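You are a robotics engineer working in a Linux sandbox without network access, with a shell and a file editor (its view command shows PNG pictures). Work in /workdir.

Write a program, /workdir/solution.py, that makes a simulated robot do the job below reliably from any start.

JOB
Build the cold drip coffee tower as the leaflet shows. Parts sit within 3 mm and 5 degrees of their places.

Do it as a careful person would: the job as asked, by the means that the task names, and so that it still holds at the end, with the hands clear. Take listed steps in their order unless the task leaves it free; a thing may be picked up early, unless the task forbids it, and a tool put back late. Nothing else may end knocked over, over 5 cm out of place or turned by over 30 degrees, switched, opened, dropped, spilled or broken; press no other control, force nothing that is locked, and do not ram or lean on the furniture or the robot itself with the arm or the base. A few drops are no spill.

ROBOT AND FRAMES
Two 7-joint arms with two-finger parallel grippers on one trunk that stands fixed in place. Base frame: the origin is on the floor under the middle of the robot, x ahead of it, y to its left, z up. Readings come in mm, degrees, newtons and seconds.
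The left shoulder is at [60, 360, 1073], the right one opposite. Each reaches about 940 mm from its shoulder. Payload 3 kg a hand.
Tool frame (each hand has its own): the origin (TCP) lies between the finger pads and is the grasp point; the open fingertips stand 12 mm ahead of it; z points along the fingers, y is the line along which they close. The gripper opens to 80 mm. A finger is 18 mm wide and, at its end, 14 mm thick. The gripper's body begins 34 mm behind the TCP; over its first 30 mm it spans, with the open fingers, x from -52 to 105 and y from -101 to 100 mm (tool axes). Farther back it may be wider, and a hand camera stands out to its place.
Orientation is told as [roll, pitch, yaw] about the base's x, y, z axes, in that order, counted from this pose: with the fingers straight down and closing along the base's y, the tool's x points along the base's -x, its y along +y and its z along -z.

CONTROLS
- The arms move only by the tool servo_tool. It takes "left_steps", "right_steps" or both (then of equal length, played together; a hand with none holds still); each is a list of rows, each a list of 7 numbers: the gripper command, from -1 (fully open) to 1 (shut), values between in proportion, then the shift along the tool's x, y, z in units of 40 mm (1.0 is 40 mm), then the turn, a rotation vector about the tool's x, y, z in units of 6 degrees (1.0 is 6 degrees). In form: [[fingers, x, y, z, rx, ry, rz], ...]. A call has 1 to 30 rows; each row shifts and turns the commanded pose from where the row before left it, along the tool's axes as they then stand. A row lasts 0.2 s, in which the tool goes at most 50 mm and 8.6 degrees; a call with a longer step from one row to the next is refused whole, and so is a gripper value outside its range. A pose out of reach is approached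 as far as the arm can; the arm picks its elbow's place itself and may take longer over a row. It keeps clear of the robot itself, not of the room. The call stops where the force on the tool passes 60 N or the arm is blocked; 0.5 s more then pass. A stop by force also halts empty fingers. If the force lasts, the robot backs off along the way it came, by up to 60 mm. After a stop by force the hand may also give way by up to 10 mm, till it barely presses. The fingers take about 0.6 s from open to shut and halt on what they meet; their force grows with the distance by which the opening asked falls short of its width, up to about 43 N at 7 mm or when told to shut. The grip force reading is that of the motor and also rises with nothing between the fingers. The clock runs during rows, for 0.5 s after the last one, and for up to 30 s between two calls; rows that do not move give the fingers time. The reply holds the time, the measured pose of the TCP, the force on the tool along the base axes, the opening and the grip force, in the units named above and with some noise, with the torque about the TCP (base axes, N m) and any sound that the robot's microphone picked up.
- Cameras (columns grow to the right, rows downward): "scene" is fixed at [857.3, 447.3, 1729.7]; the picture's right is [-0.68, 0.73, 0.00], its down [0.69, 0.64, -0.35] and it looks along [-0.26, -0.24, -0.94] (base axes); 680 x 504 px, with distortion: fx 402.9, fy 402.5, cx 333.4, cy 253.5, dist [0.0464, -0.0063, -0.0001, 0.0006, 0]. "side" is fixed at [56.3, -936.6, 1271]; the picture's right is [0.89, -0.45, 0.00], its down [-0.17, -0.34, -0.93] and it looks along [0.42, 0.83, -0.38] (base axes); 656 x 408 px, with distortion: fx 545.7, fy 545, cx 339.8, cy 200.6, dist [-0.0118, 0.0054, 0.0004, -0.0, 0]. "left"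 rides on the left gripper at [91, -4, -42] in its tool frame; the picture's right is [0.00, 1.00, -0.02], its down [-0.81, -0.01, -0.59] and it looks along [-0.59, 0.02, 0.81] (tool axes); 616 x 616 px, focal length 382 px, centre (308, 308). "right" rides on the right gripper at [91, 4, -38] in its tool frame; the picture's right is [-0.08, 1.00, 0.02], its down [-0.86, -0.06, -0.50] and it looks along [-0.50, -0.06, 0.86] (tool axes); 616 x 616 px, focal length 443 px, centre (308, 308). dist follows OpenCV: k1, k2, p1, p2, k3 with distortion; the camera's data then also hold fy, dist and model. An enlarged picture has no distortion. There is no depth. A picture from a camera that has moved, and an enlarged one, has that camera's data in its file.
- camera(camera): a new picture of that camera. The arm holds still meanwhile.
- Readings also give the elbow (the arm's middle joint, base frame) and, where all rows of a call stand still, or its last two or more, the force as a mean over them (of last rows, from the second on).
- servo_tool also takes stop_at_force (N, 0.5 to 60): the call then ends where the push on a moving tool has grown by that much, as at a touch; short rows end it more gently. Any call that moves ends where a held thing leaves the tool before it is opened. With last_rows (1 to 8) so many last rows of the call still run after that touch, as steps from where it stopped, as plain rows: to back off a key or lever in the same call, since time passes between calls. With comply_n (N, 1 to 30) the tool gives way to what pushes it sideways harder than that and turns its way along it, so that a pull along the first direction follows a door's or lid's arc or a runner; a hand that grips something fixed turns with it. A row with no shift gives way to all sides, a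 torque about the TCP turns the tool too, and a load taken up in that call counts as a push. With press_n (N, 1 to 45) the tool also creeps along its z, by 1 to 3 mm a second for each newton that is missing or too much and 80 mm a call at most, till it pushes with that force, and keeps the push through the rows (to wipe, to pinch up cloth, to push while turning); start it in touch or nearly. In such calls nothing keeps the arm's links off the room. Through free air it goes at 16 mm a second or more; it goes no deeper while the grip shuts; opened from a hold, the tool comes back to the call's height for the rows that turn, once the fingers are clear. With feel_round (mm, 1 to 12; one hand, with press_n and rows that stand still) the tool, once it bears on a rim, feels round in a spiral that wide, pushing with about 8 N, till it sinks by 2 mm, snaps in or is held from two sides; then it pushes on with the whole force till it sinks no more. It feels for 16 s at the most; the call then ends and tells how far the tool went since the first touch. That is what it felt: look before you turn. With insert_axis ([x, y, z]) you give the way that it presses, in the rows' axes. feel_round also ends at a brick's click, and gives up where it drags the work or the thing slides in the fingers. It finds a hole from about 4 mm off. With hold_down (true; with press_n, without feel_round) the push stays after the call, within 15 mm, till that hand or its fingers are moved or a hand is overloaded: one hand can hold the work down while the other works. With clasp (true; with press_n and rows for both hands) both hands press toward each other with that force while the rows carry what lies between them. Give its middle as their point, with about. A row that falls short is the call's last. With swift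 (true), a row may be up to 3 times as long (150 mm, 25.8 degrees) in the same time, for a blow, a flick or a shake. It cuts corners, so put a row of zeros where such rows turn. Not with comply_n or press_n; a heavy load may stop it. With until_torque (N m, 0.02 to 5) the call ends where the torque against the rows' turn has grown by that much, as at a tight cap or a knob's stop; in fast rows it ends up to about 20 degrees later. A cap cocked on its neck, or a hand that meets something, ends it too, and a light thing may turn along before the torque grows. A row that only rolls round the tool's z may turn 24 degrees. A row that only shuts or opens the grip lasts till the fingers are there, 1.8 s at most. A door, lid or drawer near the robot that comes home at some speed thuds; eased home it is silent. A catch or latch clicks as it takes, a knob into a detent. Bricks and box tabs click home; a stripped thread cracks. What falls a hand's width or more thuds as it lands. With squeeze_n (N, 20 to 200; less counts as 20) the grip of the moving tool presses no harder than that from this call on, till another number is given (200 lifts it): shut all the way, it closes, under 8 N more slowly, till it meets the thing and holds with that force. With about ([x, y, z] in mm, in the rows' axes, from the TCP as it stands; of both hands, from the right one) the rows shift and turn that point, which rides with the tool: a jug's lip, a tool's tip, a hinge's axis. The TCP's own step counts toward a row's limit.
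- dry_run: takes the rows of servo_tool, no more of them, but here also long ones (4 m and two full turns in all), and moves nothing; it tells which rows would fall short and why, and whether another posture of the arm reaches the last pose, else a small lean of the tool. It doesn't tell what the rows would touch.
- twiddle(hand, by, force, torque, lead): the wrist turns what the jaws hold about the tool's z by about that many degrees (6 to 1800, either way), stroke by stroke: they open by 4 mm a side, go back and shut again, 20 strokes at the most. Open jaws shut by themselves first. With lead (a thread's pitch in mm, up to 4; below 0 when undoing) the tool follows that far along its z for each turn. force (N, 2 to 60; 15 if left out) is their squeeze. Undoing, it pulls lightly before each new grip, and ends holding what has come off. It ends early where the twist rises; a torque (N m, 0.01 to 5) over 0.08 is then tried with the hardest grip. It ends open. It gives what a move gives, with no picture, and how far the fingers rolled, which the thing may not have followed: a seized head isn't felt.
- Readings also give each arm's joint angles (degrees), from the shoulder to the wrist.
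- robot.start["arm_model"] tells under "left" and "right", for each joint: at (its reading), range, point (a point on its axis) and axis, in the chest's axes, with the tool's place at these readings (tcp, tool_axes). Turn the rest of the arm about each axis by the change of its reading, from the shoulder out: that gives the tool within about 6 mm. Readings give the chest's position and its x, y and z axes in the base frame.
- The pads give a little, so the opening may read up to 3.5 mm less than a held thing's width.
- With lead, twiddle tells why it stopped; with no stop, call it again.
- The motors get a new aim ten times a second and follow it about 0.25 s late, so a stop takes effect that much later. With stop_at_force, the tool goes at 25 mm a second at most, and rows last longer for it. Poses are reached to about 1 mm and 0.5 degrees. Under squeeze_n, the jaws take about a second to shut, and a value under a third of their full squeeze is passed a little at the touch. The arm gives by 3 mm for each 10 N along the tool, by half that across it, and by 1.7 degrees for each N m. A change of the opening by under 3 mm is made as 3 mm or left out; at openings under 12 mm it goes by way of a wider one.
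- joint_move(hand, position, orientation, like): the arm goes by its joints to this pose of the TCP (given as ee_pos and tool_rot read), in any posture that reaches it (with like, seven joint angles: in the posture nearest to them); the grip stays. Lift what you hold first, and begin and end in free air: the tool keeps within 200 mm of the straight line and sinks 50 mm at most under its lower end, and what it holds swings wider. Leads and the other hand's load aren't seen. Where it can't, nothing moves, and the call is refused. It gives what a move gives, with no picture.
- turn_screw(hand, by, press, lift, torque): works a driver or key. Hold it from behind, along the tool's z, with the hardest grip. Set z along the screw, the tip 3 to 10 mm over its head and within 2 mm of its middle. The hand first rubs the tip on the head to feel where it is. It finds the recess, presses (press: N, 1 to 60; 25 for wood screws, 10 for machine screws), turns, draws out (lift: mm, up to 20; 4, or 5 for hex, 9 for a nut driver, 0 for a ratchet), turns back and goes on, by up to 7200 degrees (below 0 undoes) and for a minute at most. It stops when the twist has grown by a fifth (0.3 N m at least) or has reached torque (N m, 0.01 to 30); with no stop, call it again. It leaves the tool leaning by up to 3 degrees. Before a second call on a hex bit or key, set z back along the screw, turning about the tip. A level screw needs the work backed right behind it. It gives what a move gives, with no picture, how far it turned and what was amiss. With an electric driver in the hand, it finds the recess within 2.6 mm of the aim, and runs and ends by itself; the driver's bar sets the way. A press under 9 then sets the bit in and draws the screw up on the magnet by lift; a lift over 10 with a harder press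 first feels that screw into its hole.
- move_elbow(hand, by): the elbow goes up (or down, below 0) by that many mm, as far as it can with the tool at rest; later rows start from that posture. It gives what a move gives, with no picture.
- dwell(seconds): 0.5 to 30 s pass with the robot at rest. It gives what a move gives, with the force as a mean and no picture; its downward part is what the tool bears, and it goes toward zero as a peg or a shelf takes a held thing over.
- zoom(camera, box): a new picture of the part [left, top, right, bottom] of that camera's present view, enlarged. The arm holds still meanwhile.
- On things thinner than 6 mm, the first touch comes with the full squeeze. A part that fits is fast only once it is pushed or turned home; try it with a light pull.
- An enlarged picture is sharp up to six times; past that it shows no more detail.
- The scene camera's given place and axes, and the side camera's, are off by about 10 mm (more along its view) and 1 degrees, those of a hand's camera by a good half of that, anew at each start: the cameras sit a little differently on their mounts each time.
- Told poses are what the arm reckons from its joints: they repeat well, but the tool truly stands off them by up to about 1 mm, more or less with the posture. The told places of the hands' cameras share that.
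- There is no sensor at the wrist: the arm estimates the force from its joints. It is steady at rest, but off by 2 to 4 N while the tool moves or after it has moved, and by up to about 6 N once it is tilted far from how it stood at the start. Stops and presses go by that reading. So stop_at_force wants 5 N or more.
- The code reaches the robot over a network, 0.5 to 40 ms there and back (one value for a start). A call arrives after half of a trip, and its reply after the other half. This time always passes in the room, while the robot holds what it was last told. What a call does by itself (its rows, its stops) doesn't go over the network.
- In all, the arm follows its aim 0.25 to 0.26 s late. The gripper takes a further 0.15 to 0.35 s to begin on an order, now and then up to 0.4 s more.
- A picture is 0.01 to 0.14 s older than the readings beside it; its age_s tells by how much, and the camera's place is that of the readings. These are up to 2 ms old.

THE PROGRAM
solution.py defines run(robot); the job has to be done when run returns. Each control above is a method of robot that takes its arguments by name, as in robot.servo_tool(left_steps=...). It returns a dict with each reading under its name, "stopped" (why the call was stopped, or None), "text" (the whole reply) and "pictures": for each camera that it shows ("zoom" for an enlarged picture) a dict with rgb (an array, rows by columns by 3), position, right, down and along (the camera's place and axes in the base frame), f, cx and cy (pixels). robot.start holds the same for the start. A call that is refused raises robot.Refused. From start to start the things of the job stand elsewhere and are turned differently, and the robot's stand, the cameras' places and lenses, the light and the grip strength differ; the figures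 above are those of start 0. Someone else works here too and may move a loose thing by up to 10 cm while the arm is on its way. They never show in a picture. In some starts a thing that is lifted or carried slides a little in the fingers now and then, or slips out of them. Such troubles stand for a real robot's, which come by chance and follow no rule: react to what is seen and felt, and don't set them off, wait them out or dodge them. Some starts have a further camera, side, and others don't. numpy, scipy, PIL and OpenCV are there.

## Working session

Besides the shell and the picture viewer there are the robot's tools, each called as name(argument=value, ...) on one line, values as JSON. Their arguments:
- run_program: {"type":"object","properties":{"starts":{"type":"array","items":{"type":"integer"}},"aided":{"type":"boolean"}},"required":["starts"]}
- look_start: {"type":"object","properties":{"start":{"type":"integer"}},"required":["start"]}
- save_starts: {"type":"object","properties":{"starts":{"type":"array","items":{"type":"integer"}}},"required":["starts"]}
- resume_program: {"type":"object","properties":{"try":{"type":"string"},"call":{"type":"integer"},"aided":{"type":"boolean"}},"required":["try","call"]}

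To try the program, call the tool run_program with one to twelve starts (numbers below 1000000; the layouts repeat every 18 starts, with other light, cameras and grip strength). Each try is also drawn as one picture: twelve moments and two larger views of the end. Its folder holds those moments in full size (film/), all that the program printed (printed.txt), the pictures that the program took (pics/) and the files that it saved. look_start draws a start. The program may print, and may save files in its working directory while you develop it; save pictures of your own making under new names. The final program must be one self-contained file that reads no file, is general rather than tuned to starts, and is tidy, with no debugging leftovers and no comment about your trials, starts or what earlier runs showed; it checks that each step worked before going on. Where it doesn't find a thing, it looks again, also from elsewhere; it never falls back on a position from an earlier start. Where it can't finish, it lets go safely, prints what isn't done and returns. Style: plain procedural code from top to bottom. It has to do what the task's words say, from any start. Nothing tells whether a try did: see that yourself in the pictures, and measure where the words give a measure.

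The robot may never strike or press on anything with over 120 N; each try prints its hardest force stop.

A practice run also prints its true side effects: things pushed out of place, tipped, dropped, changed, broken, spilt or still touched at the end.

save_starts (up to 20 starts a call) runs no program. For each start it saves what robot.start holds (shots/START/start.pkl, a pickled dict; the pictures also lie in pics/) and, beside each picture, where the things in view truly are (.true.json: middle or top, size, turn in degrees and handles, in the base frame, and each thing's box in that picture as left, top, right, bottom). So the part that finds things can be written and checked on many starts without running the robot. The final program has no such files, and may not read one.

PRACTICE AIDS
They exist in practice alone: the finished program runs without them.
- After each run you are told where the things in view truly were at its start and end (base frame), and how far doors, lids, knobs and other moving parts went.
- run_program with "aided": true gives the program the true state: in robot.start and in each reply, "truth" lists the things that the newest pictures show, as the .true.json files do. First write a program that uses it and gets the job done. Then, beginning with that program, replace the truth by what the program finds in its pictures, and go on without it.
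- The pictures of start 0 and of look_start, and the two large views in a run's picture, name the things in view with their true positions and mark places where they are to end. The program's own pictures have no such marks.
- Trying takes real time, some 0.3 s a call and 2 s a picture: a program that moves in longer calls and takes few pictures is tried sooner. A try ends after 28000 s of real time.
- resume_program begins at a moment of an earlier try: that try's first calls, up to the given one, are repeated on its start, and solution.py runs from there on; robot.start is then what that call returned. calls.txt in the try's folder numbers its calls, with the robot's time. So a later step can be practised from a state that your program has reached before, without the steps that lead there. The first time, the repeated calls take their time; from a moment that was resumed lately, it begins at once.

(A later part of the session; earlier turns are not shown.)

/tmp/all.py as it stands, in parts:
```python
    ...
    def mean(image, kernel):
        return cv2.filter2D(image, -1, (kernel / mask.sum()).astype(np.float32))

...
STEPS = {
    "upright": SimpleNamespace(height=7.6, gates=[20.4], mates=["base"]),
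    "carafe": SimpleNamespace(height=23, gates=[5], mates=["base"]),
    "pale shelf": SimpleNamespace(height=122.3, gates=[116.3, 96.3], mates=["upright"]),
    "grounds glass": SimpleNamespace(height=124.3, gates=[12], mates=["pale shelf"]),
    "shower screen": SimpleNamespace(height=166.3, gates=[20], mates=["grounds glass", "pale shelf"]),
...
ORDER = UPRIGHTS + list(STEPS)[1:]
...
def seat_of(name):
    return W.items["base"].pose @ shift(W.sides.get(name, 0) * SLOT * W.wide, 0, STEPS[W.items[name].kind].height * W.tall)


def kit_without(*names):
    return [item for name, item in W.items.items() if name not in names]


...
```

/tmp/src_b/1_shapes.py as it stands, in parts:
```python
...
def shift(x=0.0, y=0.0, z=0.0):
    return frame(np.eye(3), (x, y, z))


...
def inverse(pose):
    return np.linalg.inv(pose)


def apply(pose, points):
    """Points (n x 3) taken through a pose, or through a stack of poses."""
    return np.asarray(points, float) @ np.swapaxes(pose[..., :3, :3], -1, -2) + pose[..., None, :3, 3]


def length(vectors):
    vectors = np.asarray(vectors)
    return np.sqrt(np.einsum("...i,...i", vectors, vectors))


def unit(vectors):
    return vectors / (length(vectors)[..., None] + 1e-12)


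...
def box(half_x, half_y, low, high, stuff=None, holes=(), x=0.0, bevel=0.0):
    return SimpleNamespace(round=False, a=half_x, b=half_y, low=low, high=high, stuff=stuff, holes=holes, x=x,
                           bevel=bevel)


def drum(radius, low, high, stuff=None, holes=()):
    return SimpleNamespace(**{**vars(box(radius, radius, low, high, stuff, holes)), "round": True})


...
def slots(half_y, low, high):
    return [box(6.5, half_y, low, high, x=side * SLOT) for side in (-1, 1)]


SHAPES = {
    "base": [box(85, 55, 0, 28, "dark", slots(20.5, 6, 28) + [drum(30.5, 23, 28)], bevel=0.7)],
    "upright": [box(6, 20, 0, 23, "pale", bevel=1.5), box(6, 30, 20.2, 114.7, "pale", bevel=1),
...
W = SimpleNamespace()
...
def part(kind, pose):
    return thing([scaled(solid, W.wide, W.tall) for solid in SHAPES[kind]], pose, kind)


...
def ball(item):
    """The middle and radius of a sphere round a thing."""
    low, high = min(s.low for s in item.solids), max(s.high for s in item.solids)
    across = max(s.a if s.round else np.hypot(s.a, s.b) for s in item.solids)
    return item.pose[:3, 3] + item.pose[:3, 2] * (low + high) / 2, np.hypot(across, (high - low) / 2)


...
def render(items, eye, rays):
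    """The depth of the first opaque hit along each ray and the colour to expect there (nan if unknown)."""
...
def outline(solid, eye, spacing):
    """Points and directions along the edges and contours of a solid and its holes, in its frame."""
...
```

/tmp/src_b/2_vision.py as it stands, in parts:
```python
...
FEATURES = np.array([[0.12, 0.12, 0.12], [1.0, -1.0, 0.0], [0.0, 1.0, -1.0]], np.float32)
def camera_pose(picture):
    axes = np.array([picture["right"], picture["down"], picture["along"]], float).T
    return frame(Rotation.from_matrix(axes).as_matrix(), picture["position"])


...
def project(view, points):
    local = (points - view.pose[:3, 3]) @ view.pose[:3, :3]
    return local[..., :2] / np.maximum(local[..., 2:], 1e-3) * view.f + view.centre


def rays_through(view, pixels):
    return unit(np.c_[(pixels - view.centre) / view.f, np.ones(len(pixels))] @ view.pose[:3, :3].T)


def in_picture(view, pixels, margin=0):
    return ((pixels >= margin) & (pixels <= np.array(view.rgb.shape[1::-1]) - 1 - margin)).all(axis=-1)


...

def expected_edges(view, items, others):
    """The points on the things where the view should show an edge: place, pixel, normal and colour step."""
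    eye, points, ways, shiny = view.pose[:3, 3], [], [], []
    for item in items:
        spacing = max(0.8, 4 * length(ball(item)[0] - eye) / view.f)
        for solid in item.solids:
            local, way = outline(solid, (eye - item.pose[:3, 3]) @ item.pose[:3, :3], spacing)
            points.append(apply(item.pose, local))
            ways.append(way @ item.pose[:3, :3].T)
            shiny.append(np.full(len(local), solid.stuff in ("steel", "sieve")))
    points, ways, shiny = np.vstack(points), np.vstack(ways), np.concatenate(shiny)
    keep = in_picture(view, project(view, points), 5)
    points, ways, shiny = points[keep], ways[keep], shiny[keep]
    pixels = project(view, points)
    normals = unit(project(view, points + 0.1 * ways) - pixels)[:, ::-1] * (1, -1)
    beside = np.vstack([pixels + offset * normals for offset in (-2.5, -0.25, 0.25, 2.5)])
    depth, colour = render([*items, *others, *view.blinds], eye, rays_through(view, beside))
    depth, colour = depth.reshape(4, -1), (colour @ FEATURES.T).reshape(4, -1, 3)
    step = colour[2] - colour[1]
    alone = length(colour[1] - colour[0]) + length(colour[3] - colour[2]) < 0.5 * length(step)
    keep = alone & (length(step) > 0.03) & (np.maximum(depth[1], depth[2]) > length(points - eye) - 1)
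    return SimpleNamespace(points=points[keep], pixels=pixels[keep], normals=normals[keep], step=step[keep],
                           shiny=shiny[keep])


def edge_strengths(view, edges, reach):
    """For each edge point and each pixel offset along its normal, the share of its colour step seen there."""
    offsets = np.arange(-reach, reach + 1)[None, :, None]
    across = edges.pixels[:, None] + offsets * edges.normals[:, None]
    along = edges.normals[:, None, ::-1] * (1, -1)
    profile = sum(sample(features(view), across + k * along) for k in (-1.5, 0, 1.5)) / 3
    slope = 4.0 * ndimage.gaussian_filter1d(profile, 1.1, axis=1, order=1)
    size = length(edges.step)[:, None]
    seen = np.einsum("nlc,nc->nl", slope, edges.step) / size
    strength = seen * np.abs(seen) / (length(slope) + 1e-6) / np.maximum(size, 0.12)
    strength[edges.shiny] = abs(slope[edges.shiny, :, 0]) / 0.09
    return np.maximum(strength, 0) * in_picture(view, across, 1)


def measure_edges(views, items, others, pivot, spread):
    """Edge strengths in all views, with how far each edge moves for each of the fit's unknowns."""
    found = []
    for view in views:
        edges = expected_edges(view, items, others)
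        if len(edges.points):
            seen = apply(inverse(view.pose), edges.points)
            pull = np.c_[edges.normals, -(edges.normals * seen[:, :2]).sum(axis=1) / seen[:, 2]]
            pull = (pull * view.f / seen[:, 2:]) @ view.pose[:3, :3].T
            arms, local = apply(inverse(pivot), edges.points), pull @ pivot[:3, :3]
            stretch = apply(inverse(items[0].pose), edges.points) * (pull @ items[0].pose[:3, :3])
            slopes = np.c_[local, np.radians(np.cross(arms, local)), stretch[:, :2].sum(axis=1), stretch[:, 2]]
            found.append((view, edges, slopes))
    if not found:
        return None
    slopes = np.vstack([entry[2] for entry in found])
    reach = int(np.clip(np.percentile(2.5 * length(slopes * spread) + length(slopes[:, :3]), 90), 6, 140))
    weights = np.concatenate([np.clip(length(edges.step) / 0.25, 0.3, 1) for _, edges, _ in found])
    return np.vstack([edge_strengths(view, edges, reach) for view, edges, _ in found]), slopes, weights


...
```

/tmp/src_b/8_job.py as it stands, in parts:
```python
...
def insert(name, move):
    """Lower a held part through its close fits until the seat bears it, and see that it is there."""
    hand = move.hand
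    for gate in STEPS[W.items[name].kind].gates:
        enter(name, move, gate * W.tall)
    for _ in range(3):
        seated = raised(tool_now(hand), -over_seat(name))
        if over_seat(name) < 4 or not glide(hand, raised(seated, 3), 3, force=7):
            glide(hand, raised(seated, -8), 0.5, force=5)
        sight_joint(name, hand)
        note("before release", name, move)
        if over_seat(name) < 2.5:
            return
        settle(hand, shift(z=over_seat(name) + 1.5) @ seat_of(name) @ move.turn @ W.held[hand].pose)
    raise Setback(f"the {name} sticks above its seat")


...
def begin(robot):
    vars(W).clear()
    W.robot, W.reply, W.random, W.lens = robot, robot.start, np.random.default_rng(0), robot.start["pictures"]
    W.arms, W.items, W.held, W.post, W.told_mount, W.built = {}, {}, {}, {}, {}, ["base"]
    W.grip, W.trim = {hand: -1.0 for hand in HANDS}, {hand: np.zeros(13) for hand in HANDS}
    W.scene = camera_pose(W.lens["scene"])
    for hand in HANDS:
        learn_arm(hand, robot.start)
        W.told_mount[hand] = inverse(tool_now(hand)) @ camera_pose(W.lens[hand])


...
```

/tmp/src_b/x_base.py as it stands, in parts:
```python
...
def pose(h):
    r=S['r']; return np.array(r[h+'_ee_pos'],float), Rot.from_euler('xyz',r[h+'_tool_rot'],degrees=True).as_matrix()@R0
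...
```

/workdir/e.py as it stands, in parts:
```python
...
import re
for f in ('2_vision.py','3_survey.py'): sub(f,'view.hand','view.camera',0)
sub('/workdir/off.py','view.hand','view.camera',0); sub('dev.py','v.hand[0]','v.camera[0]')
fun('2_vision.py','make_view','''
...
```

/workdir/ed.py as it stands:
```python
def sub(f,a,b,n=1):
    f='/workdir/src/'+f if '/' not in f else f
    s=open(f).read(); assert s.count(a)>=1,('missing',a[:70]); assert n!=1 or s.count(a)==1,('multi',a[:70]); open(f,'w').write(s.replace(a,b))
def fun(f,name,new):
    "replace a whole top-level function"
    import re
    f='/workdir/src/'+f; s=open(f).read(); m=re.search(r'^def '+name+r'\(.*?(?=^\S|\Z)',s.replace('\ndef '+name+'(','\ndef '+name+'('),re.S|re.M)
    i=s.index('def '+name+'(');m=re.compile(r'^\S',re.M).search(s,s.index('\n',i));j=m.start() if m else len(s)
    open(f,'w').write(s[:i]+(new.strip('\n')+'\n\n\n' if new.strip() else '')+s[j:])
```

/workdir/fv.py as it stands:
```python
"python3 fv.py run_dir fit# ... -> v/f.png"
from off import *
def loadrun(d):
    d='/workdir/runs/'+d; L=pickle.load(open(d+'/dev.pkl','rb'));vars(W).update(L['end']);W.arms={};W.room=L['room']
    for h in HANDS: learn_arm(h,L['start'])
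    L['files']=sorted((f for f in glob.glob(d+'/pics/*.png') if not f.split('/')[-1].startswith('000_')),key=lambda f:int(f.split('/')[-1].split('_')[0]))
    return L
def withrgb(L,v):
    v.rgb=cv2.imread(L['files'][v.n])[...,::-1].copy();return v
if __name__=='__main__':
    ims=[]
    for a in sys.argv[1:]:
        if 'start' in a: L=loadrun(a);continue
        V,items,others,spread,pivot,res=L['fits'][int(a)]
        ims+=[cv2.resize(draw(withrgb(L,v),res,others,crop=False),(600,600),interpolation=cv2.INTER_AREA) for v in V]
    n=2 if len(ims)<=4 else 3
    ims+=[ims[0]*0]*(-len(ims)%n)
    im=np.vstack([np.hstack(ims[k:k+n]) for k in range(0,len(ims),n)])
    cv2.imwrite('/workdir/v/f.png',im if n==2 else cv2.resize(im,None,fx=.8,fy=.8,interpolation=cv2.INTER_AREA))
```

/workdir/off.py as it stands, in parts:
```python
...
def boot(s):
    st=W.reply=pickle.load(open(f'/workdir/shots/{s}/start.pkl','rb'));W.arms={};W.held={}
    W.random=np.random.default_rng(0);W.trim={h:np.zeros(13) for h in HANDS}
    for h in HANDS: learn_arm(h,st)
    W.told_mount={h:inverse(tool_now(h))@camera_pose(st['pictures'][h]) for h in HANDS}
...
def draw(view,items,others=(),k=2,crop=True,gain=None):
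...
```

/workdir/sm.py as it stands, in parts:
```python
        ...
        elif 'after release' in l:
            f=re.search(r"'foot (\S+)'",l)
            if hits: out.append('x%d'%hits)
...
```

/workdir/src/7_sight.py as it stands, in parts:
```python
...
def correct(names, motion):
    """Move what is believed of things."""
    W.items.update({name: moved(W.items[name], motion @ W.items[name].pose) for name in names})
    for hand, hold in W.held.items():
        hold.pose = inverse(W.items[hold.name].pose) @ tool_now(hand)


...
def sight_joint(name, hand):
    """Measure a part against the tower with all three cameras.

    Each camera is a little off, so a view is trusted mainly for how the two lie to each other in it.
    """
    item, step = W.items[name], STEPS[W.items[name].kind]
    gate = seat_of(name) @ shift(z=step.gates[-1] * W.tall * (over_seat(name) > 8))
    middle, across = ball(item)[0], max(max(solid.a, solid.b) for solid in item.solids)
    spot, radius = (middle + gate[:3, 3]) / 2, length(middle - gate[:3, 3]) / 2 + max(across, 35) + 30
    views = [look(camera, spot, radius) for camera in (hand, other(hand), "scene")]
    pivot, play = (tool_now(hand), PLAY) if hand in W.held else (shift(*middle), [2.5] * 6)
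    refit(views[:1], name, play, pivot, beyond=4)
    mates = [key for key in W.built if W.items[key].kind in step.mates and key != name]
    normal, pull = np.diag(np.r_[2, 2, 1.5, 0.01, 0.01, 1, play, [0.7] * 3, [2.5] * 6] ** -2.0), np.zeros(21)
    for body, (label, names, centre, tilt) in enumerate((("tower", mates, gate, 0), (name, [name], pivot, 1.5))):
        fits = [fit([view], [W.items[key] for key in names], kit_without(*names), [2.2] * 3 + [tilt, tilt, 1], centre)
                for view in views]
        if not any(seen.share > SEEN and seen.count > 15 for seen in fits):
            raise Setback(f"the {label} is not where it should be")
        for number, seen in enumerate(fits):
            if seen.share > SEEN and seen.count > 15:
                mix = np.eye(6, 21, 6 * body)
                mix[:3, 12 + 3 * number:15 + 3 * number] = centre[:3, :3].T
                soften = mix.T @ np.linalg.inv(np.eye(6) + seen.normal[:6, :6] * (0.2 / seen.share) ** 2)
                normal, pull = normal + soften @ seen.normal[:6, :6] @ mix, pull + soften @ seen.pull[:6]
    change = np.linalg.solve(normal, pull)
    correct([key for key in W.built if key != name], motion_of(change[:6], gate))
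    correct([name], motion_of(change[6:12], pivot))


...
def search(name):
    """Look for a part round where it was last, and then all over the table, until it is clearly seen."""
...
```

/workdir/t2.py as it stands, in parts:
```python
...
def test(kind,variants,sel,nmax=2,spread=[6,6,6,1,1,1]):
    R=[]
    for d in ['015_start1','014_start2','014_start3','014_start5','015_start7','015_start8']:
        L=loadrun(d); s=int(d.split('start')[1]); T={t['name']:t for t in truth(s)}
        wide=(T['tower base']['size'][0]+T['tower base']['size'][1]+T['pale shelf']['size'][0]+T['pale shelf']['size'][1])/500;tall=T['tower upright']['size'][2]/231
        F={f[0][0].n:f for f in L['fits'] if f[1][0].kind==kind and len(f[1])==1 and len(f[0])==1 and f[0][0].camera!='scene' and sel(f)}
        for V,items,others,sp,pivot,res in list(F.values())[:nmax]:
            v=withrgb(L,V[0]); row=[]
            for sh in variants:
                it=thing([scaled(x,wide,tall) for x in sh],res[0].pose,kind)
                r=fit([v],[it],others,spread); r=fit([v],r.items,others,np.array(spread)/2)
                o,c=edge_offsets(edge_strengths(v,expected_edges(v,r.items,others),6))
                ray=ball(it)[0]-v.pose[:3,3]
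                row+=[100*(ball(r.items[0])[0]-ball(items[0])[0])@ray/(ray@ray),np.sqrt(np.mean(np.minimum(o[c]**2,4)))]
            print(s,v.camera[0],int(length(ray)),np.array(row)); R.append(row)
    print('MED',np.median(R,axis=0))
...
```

```bash
cd /workdir && export OMP_NUM_THREADS=1 && cat > t5.py <<'E'
"replay sight_joint on the last hover sight before each seating; compare with offset implied by the seated tool pose"
from fv import *
import off,re
def cases(d):
    L=loadrun(d); name=None; last=[]; S=[]; out=[]
    for l in open(f'runs/{d}/dev.txt'):
        if l.startswith('PLACE'): m=re.match(r'PLACE (.*?) ([lr])\[',l); name=m[1]; hand={'l':'left','r':'right'}[m[2]]; S=[]
        elif 'fit#' in l: last.append(int(l.split('#')[1].split()[0]))
        elif l.startswith('   joint'): S.append(last[-3:])
        elif 'before release' in l and len(S)>1:
            foot=re.search(r"'foot (\S+)'",l)
            if not foot or abs(float(foot[1])-STEPS[name.replace('first ','').replace('second ','')].height)<2: out.append((name,hand,S[-2],S[-1]))
    return L,out
def replay(L,name,hand,F,kick):
    V=[withrgb(L,L['fits'][k][0][0]) for k in F]; _,items,others,_,tool,_=L['fits'][F[0]]
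    names=list(L['end']['items']); o=list(others); o.insert(names.index(name),items[0])
    W.items={n:part(i.kind,i.pose) for n,i in zip(names,o)}; W.built=['base']+ORDER[:ORDER.index(name)]
    W.held={hand:SimpleNamespace(name=name,hand=hand,pose=None)}
    off.tool_now=lambda h:tool; off.look=lambda c,*a,**k:[v for v in V if v.camera==c][0]
    correct(W.built,shift(*kick))
    for _ in range(2): sight_joint(name,hand)
    return tool
if __name__=='__main__':
    E={}
    for d in [a for a in sys.argv[1:] if 'start' in a] or ['015_start0','015_start1','014_start2','014_start3','014_start5','015_start6','015_start7','015_start8','015_start9']:
        L,C=cases(d); row=[]
        for name,hand,F,G in C:
            if [a for a in sys.argv[1:] if 'start' not in a] and not any(a in name for a in sys.argv[1:]): continue
            W.random=np.random.default_rng(1)
            try: replay(L,name,hand,F,np.random.default_rng(F[0]).normal(0,1,3))
            except Setback as e: row.append(str(e)); continue
            e=(inverse(seat_of(name))@L['fits'][G[0]][4]@inverse(W.held[hand].pose))[:3,3]
            row.append('%s#%d %s'%(name[:3],F[0],str(e.round(1)).replace('  ',' '))); E.setdefault(W.items[name].kind,[]).append(e)
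        print(d[9:],' '.join(row),flush=True)
    for k,e in E.items(): print(k,'mean',np.mean(e,0),'rms',np.sqrt(np.mean(np.square(e),0)))
E
time python3 t5.py upright carafe
python3 - <<'E'
from ed import *
sub('1_shapes.py','''[box(85, 55, 0, 28, "dark", slots(20.5, 6, 28) + [drum(30.5, 23, 28)], bevel=0.7)]''','''[box(85, 55, 2, 28, "dark", slots(20.5, 6, 28) + [drum(30.5, 23, 28)], bevel=1), box(70, 40, 0, 2)]''')
sub('1_shapes.py','bevel=0.7','bevel=1',0)
sub('7_sight.py','''                soften = mix.T @ np.linalg.inv(np.eye(6) + seen.normal[:6, :6] * (0.2 / seen.share) ** 2)
''','''                ray = np.r_[(inverse(centre) @ views[number].pose)[:3, 3], 0, 0, 0]
                doubt = np.eye(6) * (0.2 / seen.share) ** 2 + np.outer(ray, ray) * 0.012 ** 2
                soften = mix.T @ np.linalg.inv(np.eye(6) + seen.normal[:6, :6] @ doubt)
''')
sub('2_vision.py','''    step = colour[2] - colour[1]
''','''    step = colour[2] - colour[1]
''')
fun('2_vision.py','expected_edges','''
def expected_edges(view, items, others):
    """The points on the things where the view should show an edge: place, pixel, normal and colour step.

    Pale wood that stands up from the table may be in deep shade, so it has darker steps as well.
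    """
    eye, points, ways, stuffs = view.pose[:3, 3], [], [], []
    for item in items:
        spacing = max(0.8, 4 * length(ball(item)[0] - eye) / view.f)
        for solid in item.solids:
            local, way = outline(solid, (eye - item.pose[:3, 3]) @ item.pose[:3, :3], spacing)
            points.append(apply(item.pose, local))
            ways.append(way @ item.pose[:3, :3].T)
            stuffs += [str(solid.stuff)] * len(local)
    keep = in_picture(view, project(view, np.vstack(points)), 5)
    points, ways, stuffs = np.vstack(points)[keep], np.vstack(ways)[keep], np.array(stuffs)[keep]
    pixels = project(view, points)
    normals = unit(project(view, points + 0.1 * ways) - pixels)[:, ::-1] * (1, -1)
    beside = np.vstack([pixels + offset * normals for offset in (-2.5, -0.25, 0.25, 2.5)])
    depth, colour = render([*items, *others, *view.blinds], eye, rays_through(view, beside))
    depth, colour = depth.reshape(4, -1), (colour @ FEATURES.T).reshape(4, -1, 3)
    step = colour[2] - colour[1]
    alone = length(colour[1] - colour[0]) + length(colour[3] - colour[2]) < 0.5 * length(step)
    keep = alone & (length(step) > 0.03) & (np.maximum(depth[1], depth[2]) > length(points - eye) - 1)
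    shade = np.where((depth[1] < depth[2])[:, None], colour[1], -colour[2])
    shade *= ((stuffs == "pale") & (points[:, 2] > W.table + 22))[:, None]
    return SimpleNamespace(points=points[keep], pixels=pixels[keep], normals=normals[keep],
                           steps=np.array([(step + share * shade)[keep] for share in (0, 0.55, 0.8)]),
                           shiny=np.isin(stuffs[keep], ("steel", "sieve")))
''')
sub('2_vision.py','''    size = length(edges.step)[:, None]
    seen = np.einsum("nlc,nc->nl", slope, edges.step) / size
    strength = seen * np.abs(seen) / (length(slope) + 1e-6) / np.maximum(size, 0.12)
''','''    size = length(edges.steps)[..., None]
    seen = np.einsum("nlc,knc->knl", slope, edges.steps) / size
    strength = (seen * np.abs(seen) / np.maximum(size, 0.12)).max(axis=0) / (length(slope) + 1e-6)
''')
sub('2_vision.py','length(edges.step) / 0.25','length(edges.steps[0]) / 0.25')
sub('8_job.py','''    W.scene = camera_pose(W.lens["scene"])''','''    W.scene, W.table = camera_pose(W.lens["scene"]), 0.0''')
sub('/workdir/off.py',"W.arms={};W.held={}","W.arms={};W.held={};W.table=0")
E
time python3 t5.py
```

```text
0 fir#36 [ 0.3 -0.9 -0.5]
1 fir#38 [-0.5 1. -1.2] sec#89 [-0.3 1.4 -1.3] car#123 [0.2 0.8 1.7]
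2 fir#91 [-0.2 1.5 0.7] sec#129 [ 0.6 -0.4 -0.2] car#163 [-0.1 0.2 1.3]
3 fir#23 [ 0.2 -0.6 0.5] sec#61 [ 0.2 0.4 -0.4] car#103 [ 5.6 -0.9 -0.6]
5 fir#17 [ 0.7 0.1 -0.4] sec#47 [ 0.5 0.2 -1.3] car#81 [ 0.5 -0.2 0.8]
6 fir#19 [-0.1 0.1 -0.5] sec#51 [-0.8 -0.4 0.8]
7 fir#47 [ 0.2 -1.1 -0. ] sec#122 [1.2 0.6 0.1] car#177 [0.2 0.8 1.8]
8 fir#25 [0.4 0.4 0.1] sec#67 [ 1.1 0.6 -0.1] car#278 [0.5 0.5 1.7]
9 fir#159 [-1.  0.7 0.2] sec#507 [-0.5 0.6 0.2]
upright mean [ 0.11  0.24 -0.2 ] rms [0.61 0.75 0.65]
carafe mean [1.15 0.22 1.1 ] rms [2.32 0.64 1.38]
0 fir#36 [ 2.3 -1.7 -0.7]
1 fir#38 [-1.  0.6 -1. ] sec#89 [-0.2 0.9 -1.4] car#123 [0.3 0.8 1.4] pal#167 [ 0.7 0.2 -0.5] gro#201 [0.8 0. 0.5] sho#253 [-1.1 0.3 0.5] dar#291 [-0.3 -0.4 -0.3] wat#321 [ 0.5 -0.5 0.5] dri#424 [ 0.4 -0.3 0.4] tan#474 [ 0.2 -0.2 1.2]
2 fir#91 [1. 0.4 0.4] sec#129 [ 0.7 -0.8 0.3] car#163 [0.5 0.3 1.8] pal#209 [-0.9 -0.6 -0.8] gro#239 [-1.7 -0.5 0.7] sho#269 [-0.4 -0.7 0.5] dar#299 [-0.7 0.7 -1.2] wat#341 [ 0.5 -0.2 0.5] dri#389 [ 0.3 -1.4 -0.8] tan#433 [ 0.1 -0.7 1.1]
3 fir#23 [ 0.3 -1.1 0.6] sec#61 [ 0.1 -0.1 -0.1] car#103 [ 4.6 -0.6 -0.7] pal#165 [0.7 0.7 0.1] gro#199 [1.6 0.2 0.1] sho#229 [1. 0.2 0.3] dar#279 [-0. -0.8 0.1] wat#309 [0.2 0.4 0.9] dri#353 [ 0.3 -0.5 0. ] tan#401 [-0.6 -1.7 1.1]
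5 fir#17 [ 0.5 -0.9 -0.3] sec#47 [ 0.4 -0.4 0.6] car#81 [-0.3 -0.8 2.1] pal#127 [-0.1 0.1 -1.2] gro#157 [ 0.  0.8 -0.1] sho#187 [-1.3 0.4 -0. ] dar#217 [ 0.  0.1 -0.1] wat#247 [0.5 0.8 0.6] dri#298 [ 0.3 0.5 -0.4] tan#342 [ 0. -0.5 0.2]
6 fir#19 [-1.3 0.8 0.4] sec#51 [ 0.5 -0.5 0.4]
7 fir#47 [ 0.4 -1.1 0.1] sec#122 [1.3 0.1 0.1] car#177 [0. 0.8 1.7] pal#223 [-0.3 0.9 0.4] gro#257 [-0.6 -0.1 0.6] sho#291 [ 0.5 -1. -0.4] dar#329 [-0.6 -0.2 -0.1] wat#367 [1.1 0.2 0.6]
8 fir#25 [ 1.8 0.1 -0.2] sec#67 [ 1.2 0.5 -0. ] car#278 [0.7 0.2 2. ] pal#337 [ 0.3 -0.3 -1. ] gro#367 [-1. -0.1 0.5] sho#397 [-0.9 -0.8 0.5] dar#427 [-0.9 0.4 -0.6] wat#457 [-1.1 -0.2 0.2]
9 fir#159 [ 0.6 -0.8 0.5] sec#507 [ 1. -0.7 0. ]
upright mean [ 0.55 -0.28 -0.02] rms [1.03 0.78 0.56]
carafe mean [0.97 0.11 1.37] rms [1.93 0.6  1.65]
pale shelf mean [ 0.08  0.17 -0.5 ] rms [0.57 0.53 0.77]
grounds glass mean [-0.16  0.07  0.39] rms [1.13 0.41 0.47]
shower screen mean [-0.37 -0.25  0.24] rms [0.94 0.63 0.4 ]
dark shelf mean [-0.41 -0.04 -0.38] rms [0.53 0.51 0.58]
water tank mean [0.29 0.09 0.56] rms [0.73 0.44 0.59]
drip valve mean [ 0.32 -0.46 -0.18] rms [0.32 0.81 0.46]
tank lid mean [-0.07 -0.77  0.9 ] rms [0.32 0.94 0.98]
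real	0m32.843s
user	0m31.174s
sys	0m1.240s

real	1m2.393s
user	1m1.507s
sys	0m0.617s
```

```bash
cd /workdir && export OMP_NUM_THREADS=1 && cat > jv.py <<'E'
"python3 jv.py run name hand fit# : replay a joint sighting and draw the joint solution on the 3 views"
from t5 import *
if __name__=='__main__':
  ims=[];A=sys.argv[1:]
  g=off.fit
  def f(V,it,*a):
    r=g(V,it,*a);print('  ',it[0].kind,V[0].camera,'%.2f'%r.share,r.count,r.change[:6]);return r
  off.fit=f
  while A:
    d,name,hand,k=A[:4];A=A[4:];L=loadrun(d);k=int(k);name=[n for n in ORDER if n.startswith(name)][0]
    replay(L,name,hand,[k,k+1,k+2],np.zeros(3))
    print((inverse(seat_of(name))@W.items[name].pose)[:3,3])
    mates=[key for key in W.built if W.items[key].kind in STEPS[W.items[name].kind].mates]+[name]
    ims.append(np.hstack([cv2.resize(draw(L['fits'][j][0][0],[W.items[n] for n in mates],kit_without(*mates),crop=False),(560,560),interpolation=cv2.INTER_AREA) for j in (k,k+1,k+2)]))
  cv2.imwrite('v/f.png',np.vstack(ims))
E
grep -A12 "fit#36 " runs/015_start0/dev.txt | cut -c1-140; awk '/^PLACE carafe/{n++} n==1' runs/015_start6/dev.txt | grep -v swing | cut -c1-130 | sed -n 1,45p;  python3 jv.py 015_start0 fir left 36 014_start3 car right 103 | tail -42
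```

```text
   fit#36 upright ['l21'] sh 0.20 n 240 [-0.7 -0.1  0.3  0.1  0.1 -0.1]
   fit#37 upright ['r22'] sh 1.00 n 203 [-0.8 -1.5  0.5 -0.2  0.3  0.1]
   fit#38 upright ['s23'] sh 0.77 n 81 [-0.7  0.8  0.5  0.  -0.3 -0.1]
   joint [-0.   0.4 21.9] -> [ 0.2  0.2 22. ] lean 0.2
   glide l 137.3 enter [  0.   0. -12.] left [-0.7 -0.8 -0.3] 0.1 dF [0.5 0.1 2.3] w 30.4 
   glide l 138.4 insert [ 0.   0.  -8.1] left [-0.1 -0.  -0. ] 0.1 dF [-0.5  0.1  1.1] w 30.4 
   glide l 141.7 insert [ -0.1  -0.  -11. ] left [ 0.  -0.3 -7.6] 0.1 dF [ 0.6 -0.4  1.2] w 30.4 HIT
   fit#39 upright ['l24'] sh 0.27 n 242 [-1.  -0.1  0.6  0.1  0.5 -0.1]
   fit#40 upright ['l24'] sh 0.27 n 243 [-1.3 -0.1  0.9  0.1  1.1 -0. ]
   fit#41 upright ['l24'] sh 0.27 n 242 [-0.1 -0.   0.1 -0.   0.1  0. ]
   fit#42 upright ['l24'] sh 0.26 n 242 [-1.4 -0.1  0.9  0.1  1.2 -0. ]
   fit#43 upright ['l24'] sh 0.27 n 243 [-0.  -0.   0.  -0.   0.1  0. ]
   fit#44 base ['l24'] sh 0.38 n 146 [ 0.7 -0.8 -0.3 -0.  -0.   0.1]
PLACE carafe l[5,0,80 t75 ^ w47]2.4 t 263.4 state 7 call 161
   fit#74 carafe ['l47'] sh 0.67 n 103 [ 0.9 -0.  -0.7 -0.  -0.4 -0.1]
   fit#75 base ['l47'] sh 0.94 n 86 [-1.5 -0.4  0.9 -0.  -0.  -0. ]
   fit#76 base ['r48'] sh 0.30 n 257 [ 3.7 -0.4  1.8  0.  -0.   0. ]
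   fit#77 base ['s49'] sh 0.78 n 242 [-1.  -0.4 -1.5  0.   0.   0. ]
   fit#78 carafe ['l47'] sh 0.67 n 103 [ 1.3 -0.1 -1.1 -0.  -0.1 -0.1]
   fit#79 carafe ['r48'] sh 0.00 n 56 [0. 0. 0. 0. 0. 0.]
   fit#80 carafe ['s49'] sh 0.98 n 31 [-0.3  1.4 -0.8 -0.1 -0.2 -0.1]
   joint [ -0.9 -76.9  56.7] -> [  1.5 -77.4  57.2] lean 0.4
   glide l 270.9 line_up [ -8.3  76.8 -49. ] left [-1.  -1.3 -1.2] 0.2 dF [ 0.3 -0.7  0.3] w 49.1 
   fit#81 carafe ['l50'] sh 0.69 n 101 [ 0.3  0.1 -0.7 -0.1  0.5 -0.2]
   fit#82 base ['l50'] sh 0.82 n 53 [ 0.  0.  0.  0.  0. -0.]
   fit#83 base ['r51'] sh 0.18 n 206 [ 4.5 -1.5  0.4 -0.  -0.   0. ]
   fit#84 base ['s52'] sh 1.00 n 177 [ 0.7 -0.6 -0.5  0.   0.   0. ]
   fit#85 carafe ['l50'] sh 0.71 n 101 [ 0.4  0.1 -0.8 -0.2  0.2 -0.3]
   fit#86 carafe ['r51'] sh 0.00 n 50 [0. 0. 0. 0. 0. 0.]
   fit#87 carafe ['s52'] sh 0.55 n 31 [-0.3  0.7 -0.8 -0.   0.1 -0. ]
   joint [1.2 1.4 9.5] -> [ 1.3  1.6 10. ] lean 0.8
   glide l 279.1 enter [  0.   0. -12.] left [ 0.4  0.8 -6.7] 0.1 dF [0.8 0.8 2.4] w 49.1 HIT
   glide l 280.0 enter [0.4 0.8 5.3] left [-0.2 -0.7  0.3] 0.0 dF [-1.   2.  -2.3] w 49.1 
   fit#88 carafe ['l53'] sh 0.70 n 103 [ 0.5 -0.4 -0.3  0.   0.  -0.1]
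   fit#89 base ['l53'] sh 0.86 n 57 [ 0.   0.3  0.1  0.   0.  -0. ]
   fit#90 base ['r54'] sh 0.22 n 209 [ 4.8 -1.3  0.9 -0.  -0.   0.8]
   fit#91 base ['s55'] sh 0.99 n 178 [ 0.5 -0.7 -0.5  0.   0.   0. ]
   fit#92 carafe ['l53'] sh 0.70 n 102 [ 0.6 -0.4 -0.4 -0.1  0.2 -0.2]
   fit#93 carafe ['r54'] sh 0.00 n 51 [0. 0. 0. 0. 0. 0.]
   fit#94 carafe ['s55'] sh 0.60 n 30 [-0.2  0.8 -0.3  0.   0.1  0.1]
   joint [0.9 0.8 8. ] -> [1.  1.4 8.3] lean 0.9
   glide l 288.0 enter [  0.   0. -12.] left [-0.   0.9 -8.2] 0.1 dF [-0.7  1.8  2.9] w 49.1 HIT
   glide l 288.9 enter [-0.   0.9  3.8] left [ 0.7 -0.1  0.2] 0.2 dF [ 0.  -1.5 -3.4] w 49.1 
   fit#95 carafe ['l56'] sh 0.70 n 97 [ 0.2 -0.1 -0.5 -0.  -0.1 -0.1]
   fit#96 base ['l56'] sh 0.89 n 58 [-0.  -0.5 -0.2 -0.   0.  -0.1]
   fit#97 base ['r57'] sh 0.39 n 229 [ 5.  -0.5  1.7 -0.   0.  -0. ]
   fit#98 base ['s58'] sh 1.00 n 173 [ 0.5 -0.7 -0.6  0.   0.   0. ]
   fit#99 carafe ['l56'] sh 0.70 n 97 [ 0.2 -0.2 -0.6 -0.1 -0.  -0.2]
   fit#100 carafe ['r57'] sh 0.00 n 56 [0. 0. 0. 0. 0. 0.]
   fit#101 carafe ['s58'] sh 0.65 n 26 [-0.2  0.9 -0.4 -0.1 -0.2 -0.1]
   joint [-0.9  1.1  7.6] -> [-0.6  1.   7.7] lean 0.5
   glide l 295.9 enter [  0.   0. -12.] left [-0.4  0.1 -7.7] 0.3 dF [-1.  -0.2  2.5] w 49.1 HIT
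   glide l 296.9 enter [-0.4  0.1  4.3] left [0.1 0.5 0.6] 0.4 dF [ 0.6 -1.5 -3.5] w 49.1 
   fit#102 carafe ['l59'] sh 0.74 n 98 [-0.1 -0.3 -0.   0.  -0.2 -0.1]
   fit#103 base ['l59'] sh 0.86 n 64 [ 0.   0.2  0.1  0.   0.  -0. ]
   fit#104 base ['r60'] sh 0.34 n 238 [ 4.9  0.3 -0.2 -0.  -0.   0.9]
   fit#105 base ['s61'] sh 0.88 n 199 [ 0.1 -0.5 -0.8  0.   0.   0. ]
   fit#106 carafe ['l59'] sh 0.73 n 99 [-0.  -0.3 -0.1 -0.1 -0.  -0.1]
   upright left 0.95 234 [-0.21 -0.5  -0.3  -0.47  0.41  0.05]
   base left 0.00 0 [0. 0. 0. 0. 0. 0.]
   base right 0.92 411 [-0.48  0.83  0.19 -0.   -0.   -0.13]
   base scene 0.51 33 [ 0.19 -0.03 -0.07  0.    0.   -0.13]
   upright left 0.95 234 [-0.2  -0.56 -0.3  -0.69  0.4  -0.08]
   upright right 1.00 202 [-0.72 -1.41  0.34 -0.05  0.19  0.13]
   upright scene 0.91 81 [-0.54  0.89  0.17 -0.09 -0.12 -0.19]
   upright left 0.95 234 [-0.19 -0.41  0.05 -0.22  0.02 -0.06]
   base left 0.00 0 [0. 0. 0. 0. 0. 0.]
   base right 0.92 411 [ 0.13  0.41  0.14 -0.   -0.   -0.12]
   base scene 0.51 33 [ 0.08 -0.36 -0.06  0.    0.   -0.19]
   upright left 0.95 235 [-0.19 -0.45  0.06 -0.35  0.02 -0.14]
   upright right 1.00 202 [-0.75 -1.35  0.74  0.29 -0.17  0.09]
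   upright scene 0.89 81 [-0.4   1.11  0.12  0.12 -0.21 -0.21]
[ 2.25 -0.72 21.77]
   carafe right 0.65 123 [ 0.53 -0.23 -0.44  0.02 -0.92  0.04]
   base right 1.00 3 [ 0.   -0.07  0.04 -0.    0.    0.01]
   base left 0.22 144 [ 0.    0.67 -0.39 -0.   -0.   -0.07]
   base scene 0.87 115 [-4.66  0.91  0.82  0.    0.    0.06]
   carafe right 0.64 121 [ 0.93 -0.36 -0.95  0.01 -0.32 -0.02]
   carafe left 0.67 134 [-0.11 -0.29  0.    0.01  0.19 -0.57]
   carafe scene 0.73 52 [-0.28 -0.66 -0.19  0.01 -0.17 -0.03]
   carafe right 0.63 122 [ 0.71 -0.09 -0.26  0.01 -0.84  0.01]
   base right 1.00 4 [ 0.    0.02 -0.01  0.   -0.   -0.01]
   base left 0.22 147 [ 0.    0.87 -0.65 -0.   -0.   -0.06]
   base scene 0.84 121 [-1.03  0.68 -0.    0.    0.    0.01]
   carafe right 0.64 121 [ 1.04 -0.11 -0.68 -0.   -0.3  -0.  ]
   carafe left 0.67 134 [ 0.04 -0.2   0.09  0.01  0.12 -0.21]
   carafe scene 0.72 48 [-0.13 -0.29 -0.07  0.   -0.06  0.  ]
[ 5.68 -0.5   8.96]
```

View /workdir/v/f.png

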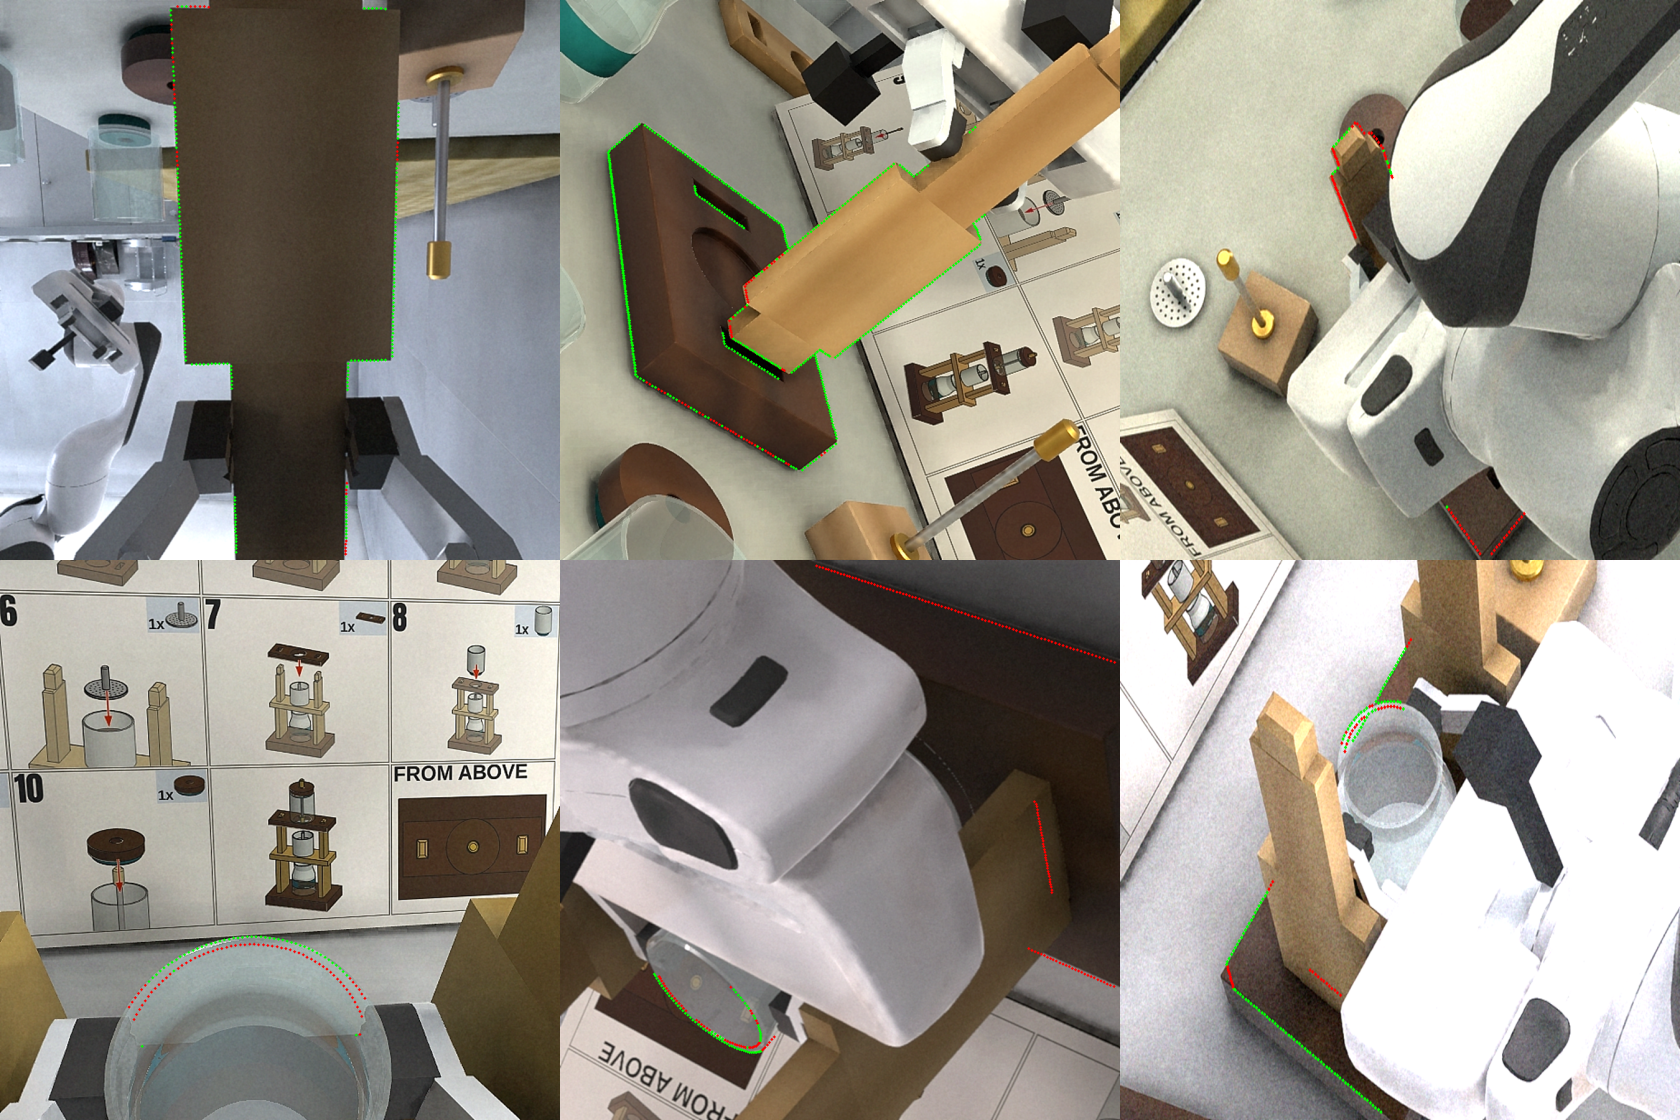

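```bash
cd /workdir && export OMP_NUM_THREADS=1 && cat runs/014_start3/pics/000_scene.json | tr -d ' \n' | cut -c1-600; echo; for f in $(grep -l '"scene"' runs/014_start3/pics/*zoom*.json | head -3); do cat $f | tr -d ' \n' | cut -c1-500; echo; done; ls runs/014_start3/pics | sed -n 30,44p; for d in 015_start0 015_start1 014_start2 014_start3 015_start4 014_start5 015_start6 015_start7 015_start8 015_start9; do echo $d; grep "fit#.* base \['s" runs/$d/dev.txt | sed -n '2p;4p;5p;10p;14p' | cut -c4-90; done
```

```text
{"position":[480.1,341.5,1834.9],"right":[-0.8748,-0.4844,0.0],"down":[-0.4545,0.8208,-0.3461],"along":[0.1676,-0.3027,-0.9382],"f":583.5,"cx":354.1,"cy":253.4,"fy":581.1,"dist":[0.0387,-0.0113,0.0,-0.0007,0],"model":"radial","age_s":0.027}

044_right.png
048_right.json
048_right.png
053_zoom.json
053_zoom.png
061_left.json
061_left.png
063_left.json
063_left.png
072_left.json
072_left.png
078_right.json
078_right.png
094_right.json
094_right.png
015_start0
fit#1 base ['s12'] sh 0.83 n 791 [-1.4  3.8 -2.4  0.3  0.   1.2]
fit#3 base ['s12'] sh 0.84 n 789 [ 0.1  0.1  0.9  0.4 -0.1 -0. ]
fit#13 base ['s17'] sh 0.99 n 40 [-0.7  1.1  0.3  0.   0.   0.1]
fit#70 base ['s34'] sh 0.86 n 144 [-0.5  1.7 -2.   0.  -0.   0.5]
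fit#114 base ['s46'] sh 0.64 n 114 [-1.2  1.4 -0.6  0.  -0.  -0. ]
015_start1
fit#1 base ['s12'] sh 0.91 n 869 [22.   2.8 -1.3 -0.1 -0.2  0.5]
fit#3 base ['s12'] sh 0.92 n 869 [-0.   0.  -0.1 -0.  -0.2  0. ]
fit#9 base ['s17'] sh 0.83 n 103 [-0.  -2.6  0.4 -0.  -0.   0. ]
fit#44 base ['s32'] sh 0.73 n 49 [-0.4 -2.2  0.1 -0.  -0.   0.3]
fit#74 base ['s46'] sh 0.69 n 149 [ 0.5 -1.3  0.  -0.   0.  -0.1]
014_start2
fit#1 base ['s12'] sh 0.94 n 942 [-9.3 -4.4  9.7  0.3 -0.1 -1.4]
fit#3 base ['s12'] sh 0.94 n 930 [-0.1  0.   0.1  0.1 -0.   0. ]
fit#13 base ['s17'] sh 0.90 n 109 [-0.4  0.2  0.2 -0.   0.  -0.1]
fit#68 base ['s32'] sh 1.00 n 35 [-0.2 -0.5  0.2  0.  -0.  -0.1]
fit#108 base ['s44'] sh 1.00 n 108 [-1.1 -0.6 -0.6  0.  -0.   0. ]
014_start3
fit#1 base ['s12'] sh 0.88 n 966 [-12.   -1.8  -8.2   0.1   0.1   0.7]
fit#3 base ['s12'] sh 0.88 n 970 [-0.   0.   0.1  0.   0.1 -0. ]
fit#15 base ['s19'] sh 0.83 n 235 [ 0.   0.1  0.3 -0.   0.   0.1]
fit#60 base ['s36'] sh 0.89 n 139 [ 0.3 -1.2 -1.6  0.  -0.  -0.2]
fit#102 base ['s50'] sh 0.56 n 128 [ 1.2  0.5 -0.6 -0.   0.   0.1]
015_start4
fit#1 base ['s12'] sh 0.91 n 1130 [-6.8 -1.2 18.6 -0.2  0.1 -0. ]
fit#3 base ['s12'] sh 0.91 n 1130 [-0.   0.   0.1 -0.   0.1 -0. ]
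fit#13 base ['s17'] sh 1.00 n 129 [-0.3  0.3  0.3  0.  -0.   0. ]
fit#68 base ['s32'] sh 1.00 n 54 [-1.8  0.6  0.3  0.  -0.  -0.1]
fit#112 base ['s44'] sh 1.00 n 55 [-2.2  0.9  0.3  0.  -0.  -0.1]
014_start5
fit#1 base ['s12'] sh 0.89 n 1165 [-8.   8.   6.9  0.2 -0.1 -0. ]
fit#3 base ['s12'] sh 0.89 n 1158 [-0.  -0.1 -0.2  0.1 -0.1  0. ]
fit#9 base ['s17'] sh 1.00 n 119 [-0.2  0.  -1.9 -0.  -0.  -0. ]
fit#46 base ['s34'] sh 0.98 n 209 [ 0.5  0.4 -3.2 -0.  -0.  -0.1]
fit#80 base ['s48'] sh 0.97 n 195 [-1.  -0.6 -3.3 -0.   0.  -0. ]
015_start6
fit#1 base ['s12'] sh 0.89 n 1068 [19.2 -8.4 12.  -0.1 -0.3  1.1]
fit#3 base ['s12'] sh 0.90 n 1081 [-0.   0.1  0.6 -0.1 -0.4  0. ]
fit#11 base ['s19'] sh 0.98 n 228 [-0.9  0.2 -2.2  0.   0.  -0.1]
fit#50 base ['s38'] sh 0.88 n 145 [-0.2 -1.4 -0.6  0.   0.   0. ]
fit#84 base ['s52'] sh 1.00 n 177 [ 0.7 -0.6 -0.5  0.   0.   0. ]
015_start7
fit#1 base ['s12'] sh 0.92 n 957 [ -0.9 -10.9   3.7  -0.5  -0.1   0.9]
fit#3 base ['s12'] sh 0.92 n 947 [ 0.2 -0.1 -0.4 -0.2 -0.1 -0. ]
fit#13 base ['s17'] sh 1.00 n 100 [ 0.1 -0.6  0.  -0.  -0.   0. ]
fit#68 base ['s32'] sh 0.98 n 132 [-0.9 -1.2 -2.1  0.  -0.   0.1]
fit#110 base ['s46'] sh 0.98 n 130 [-0.6 -1.  -1.4  0.  -0.  -0.1]
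015_start8
fit#1 base ['s12'] sh 0.94 n 916 [-18.1  -2.1   2.7   0.1   0.7  -0.5]
fit#3 base ['s12'] sh 0.95 n 922 [ 0.1 -0.  -0.3  0.   0.5  0. ]
fit#13 base ['s17'] sh 0.93 n 239 [ 0.1 -0.  -1.1  0.  -0.  -0. ]
fit#66 base ['s34'] sh 0.99 n 197 [ 0.5  0.5 -1.7  0.  -0.   0.1]
fit#118 base ['s55'] sh 1.00 n 225 [ 0.5 -0.5 -1.9  0.  -0.  -0. ]
015_start9
fit#1 base ['s12'] sh 0.91 n 888 [-15.   -4.5  12.6   0.3   0.1  -0.6]
fit#3 base ['s12'] sh 0.91 n 886 [ 0.  -0.1 -0.1  0.2  0.1  0. ]
fit#26 base ['s25'] sh 0.73 n 137 [ 0.1  0.1 -0.3  0.  -0.   0.1]
fit#81 base ['s40'] sh 0.71 n 65 [-2.9 -0.   0.5  0.  -0.  -0. ]
fit#125 base ['s52'] sh 0.66 n 58 [-2.7 -0.3  0.5  0.   0.   0. ]
```

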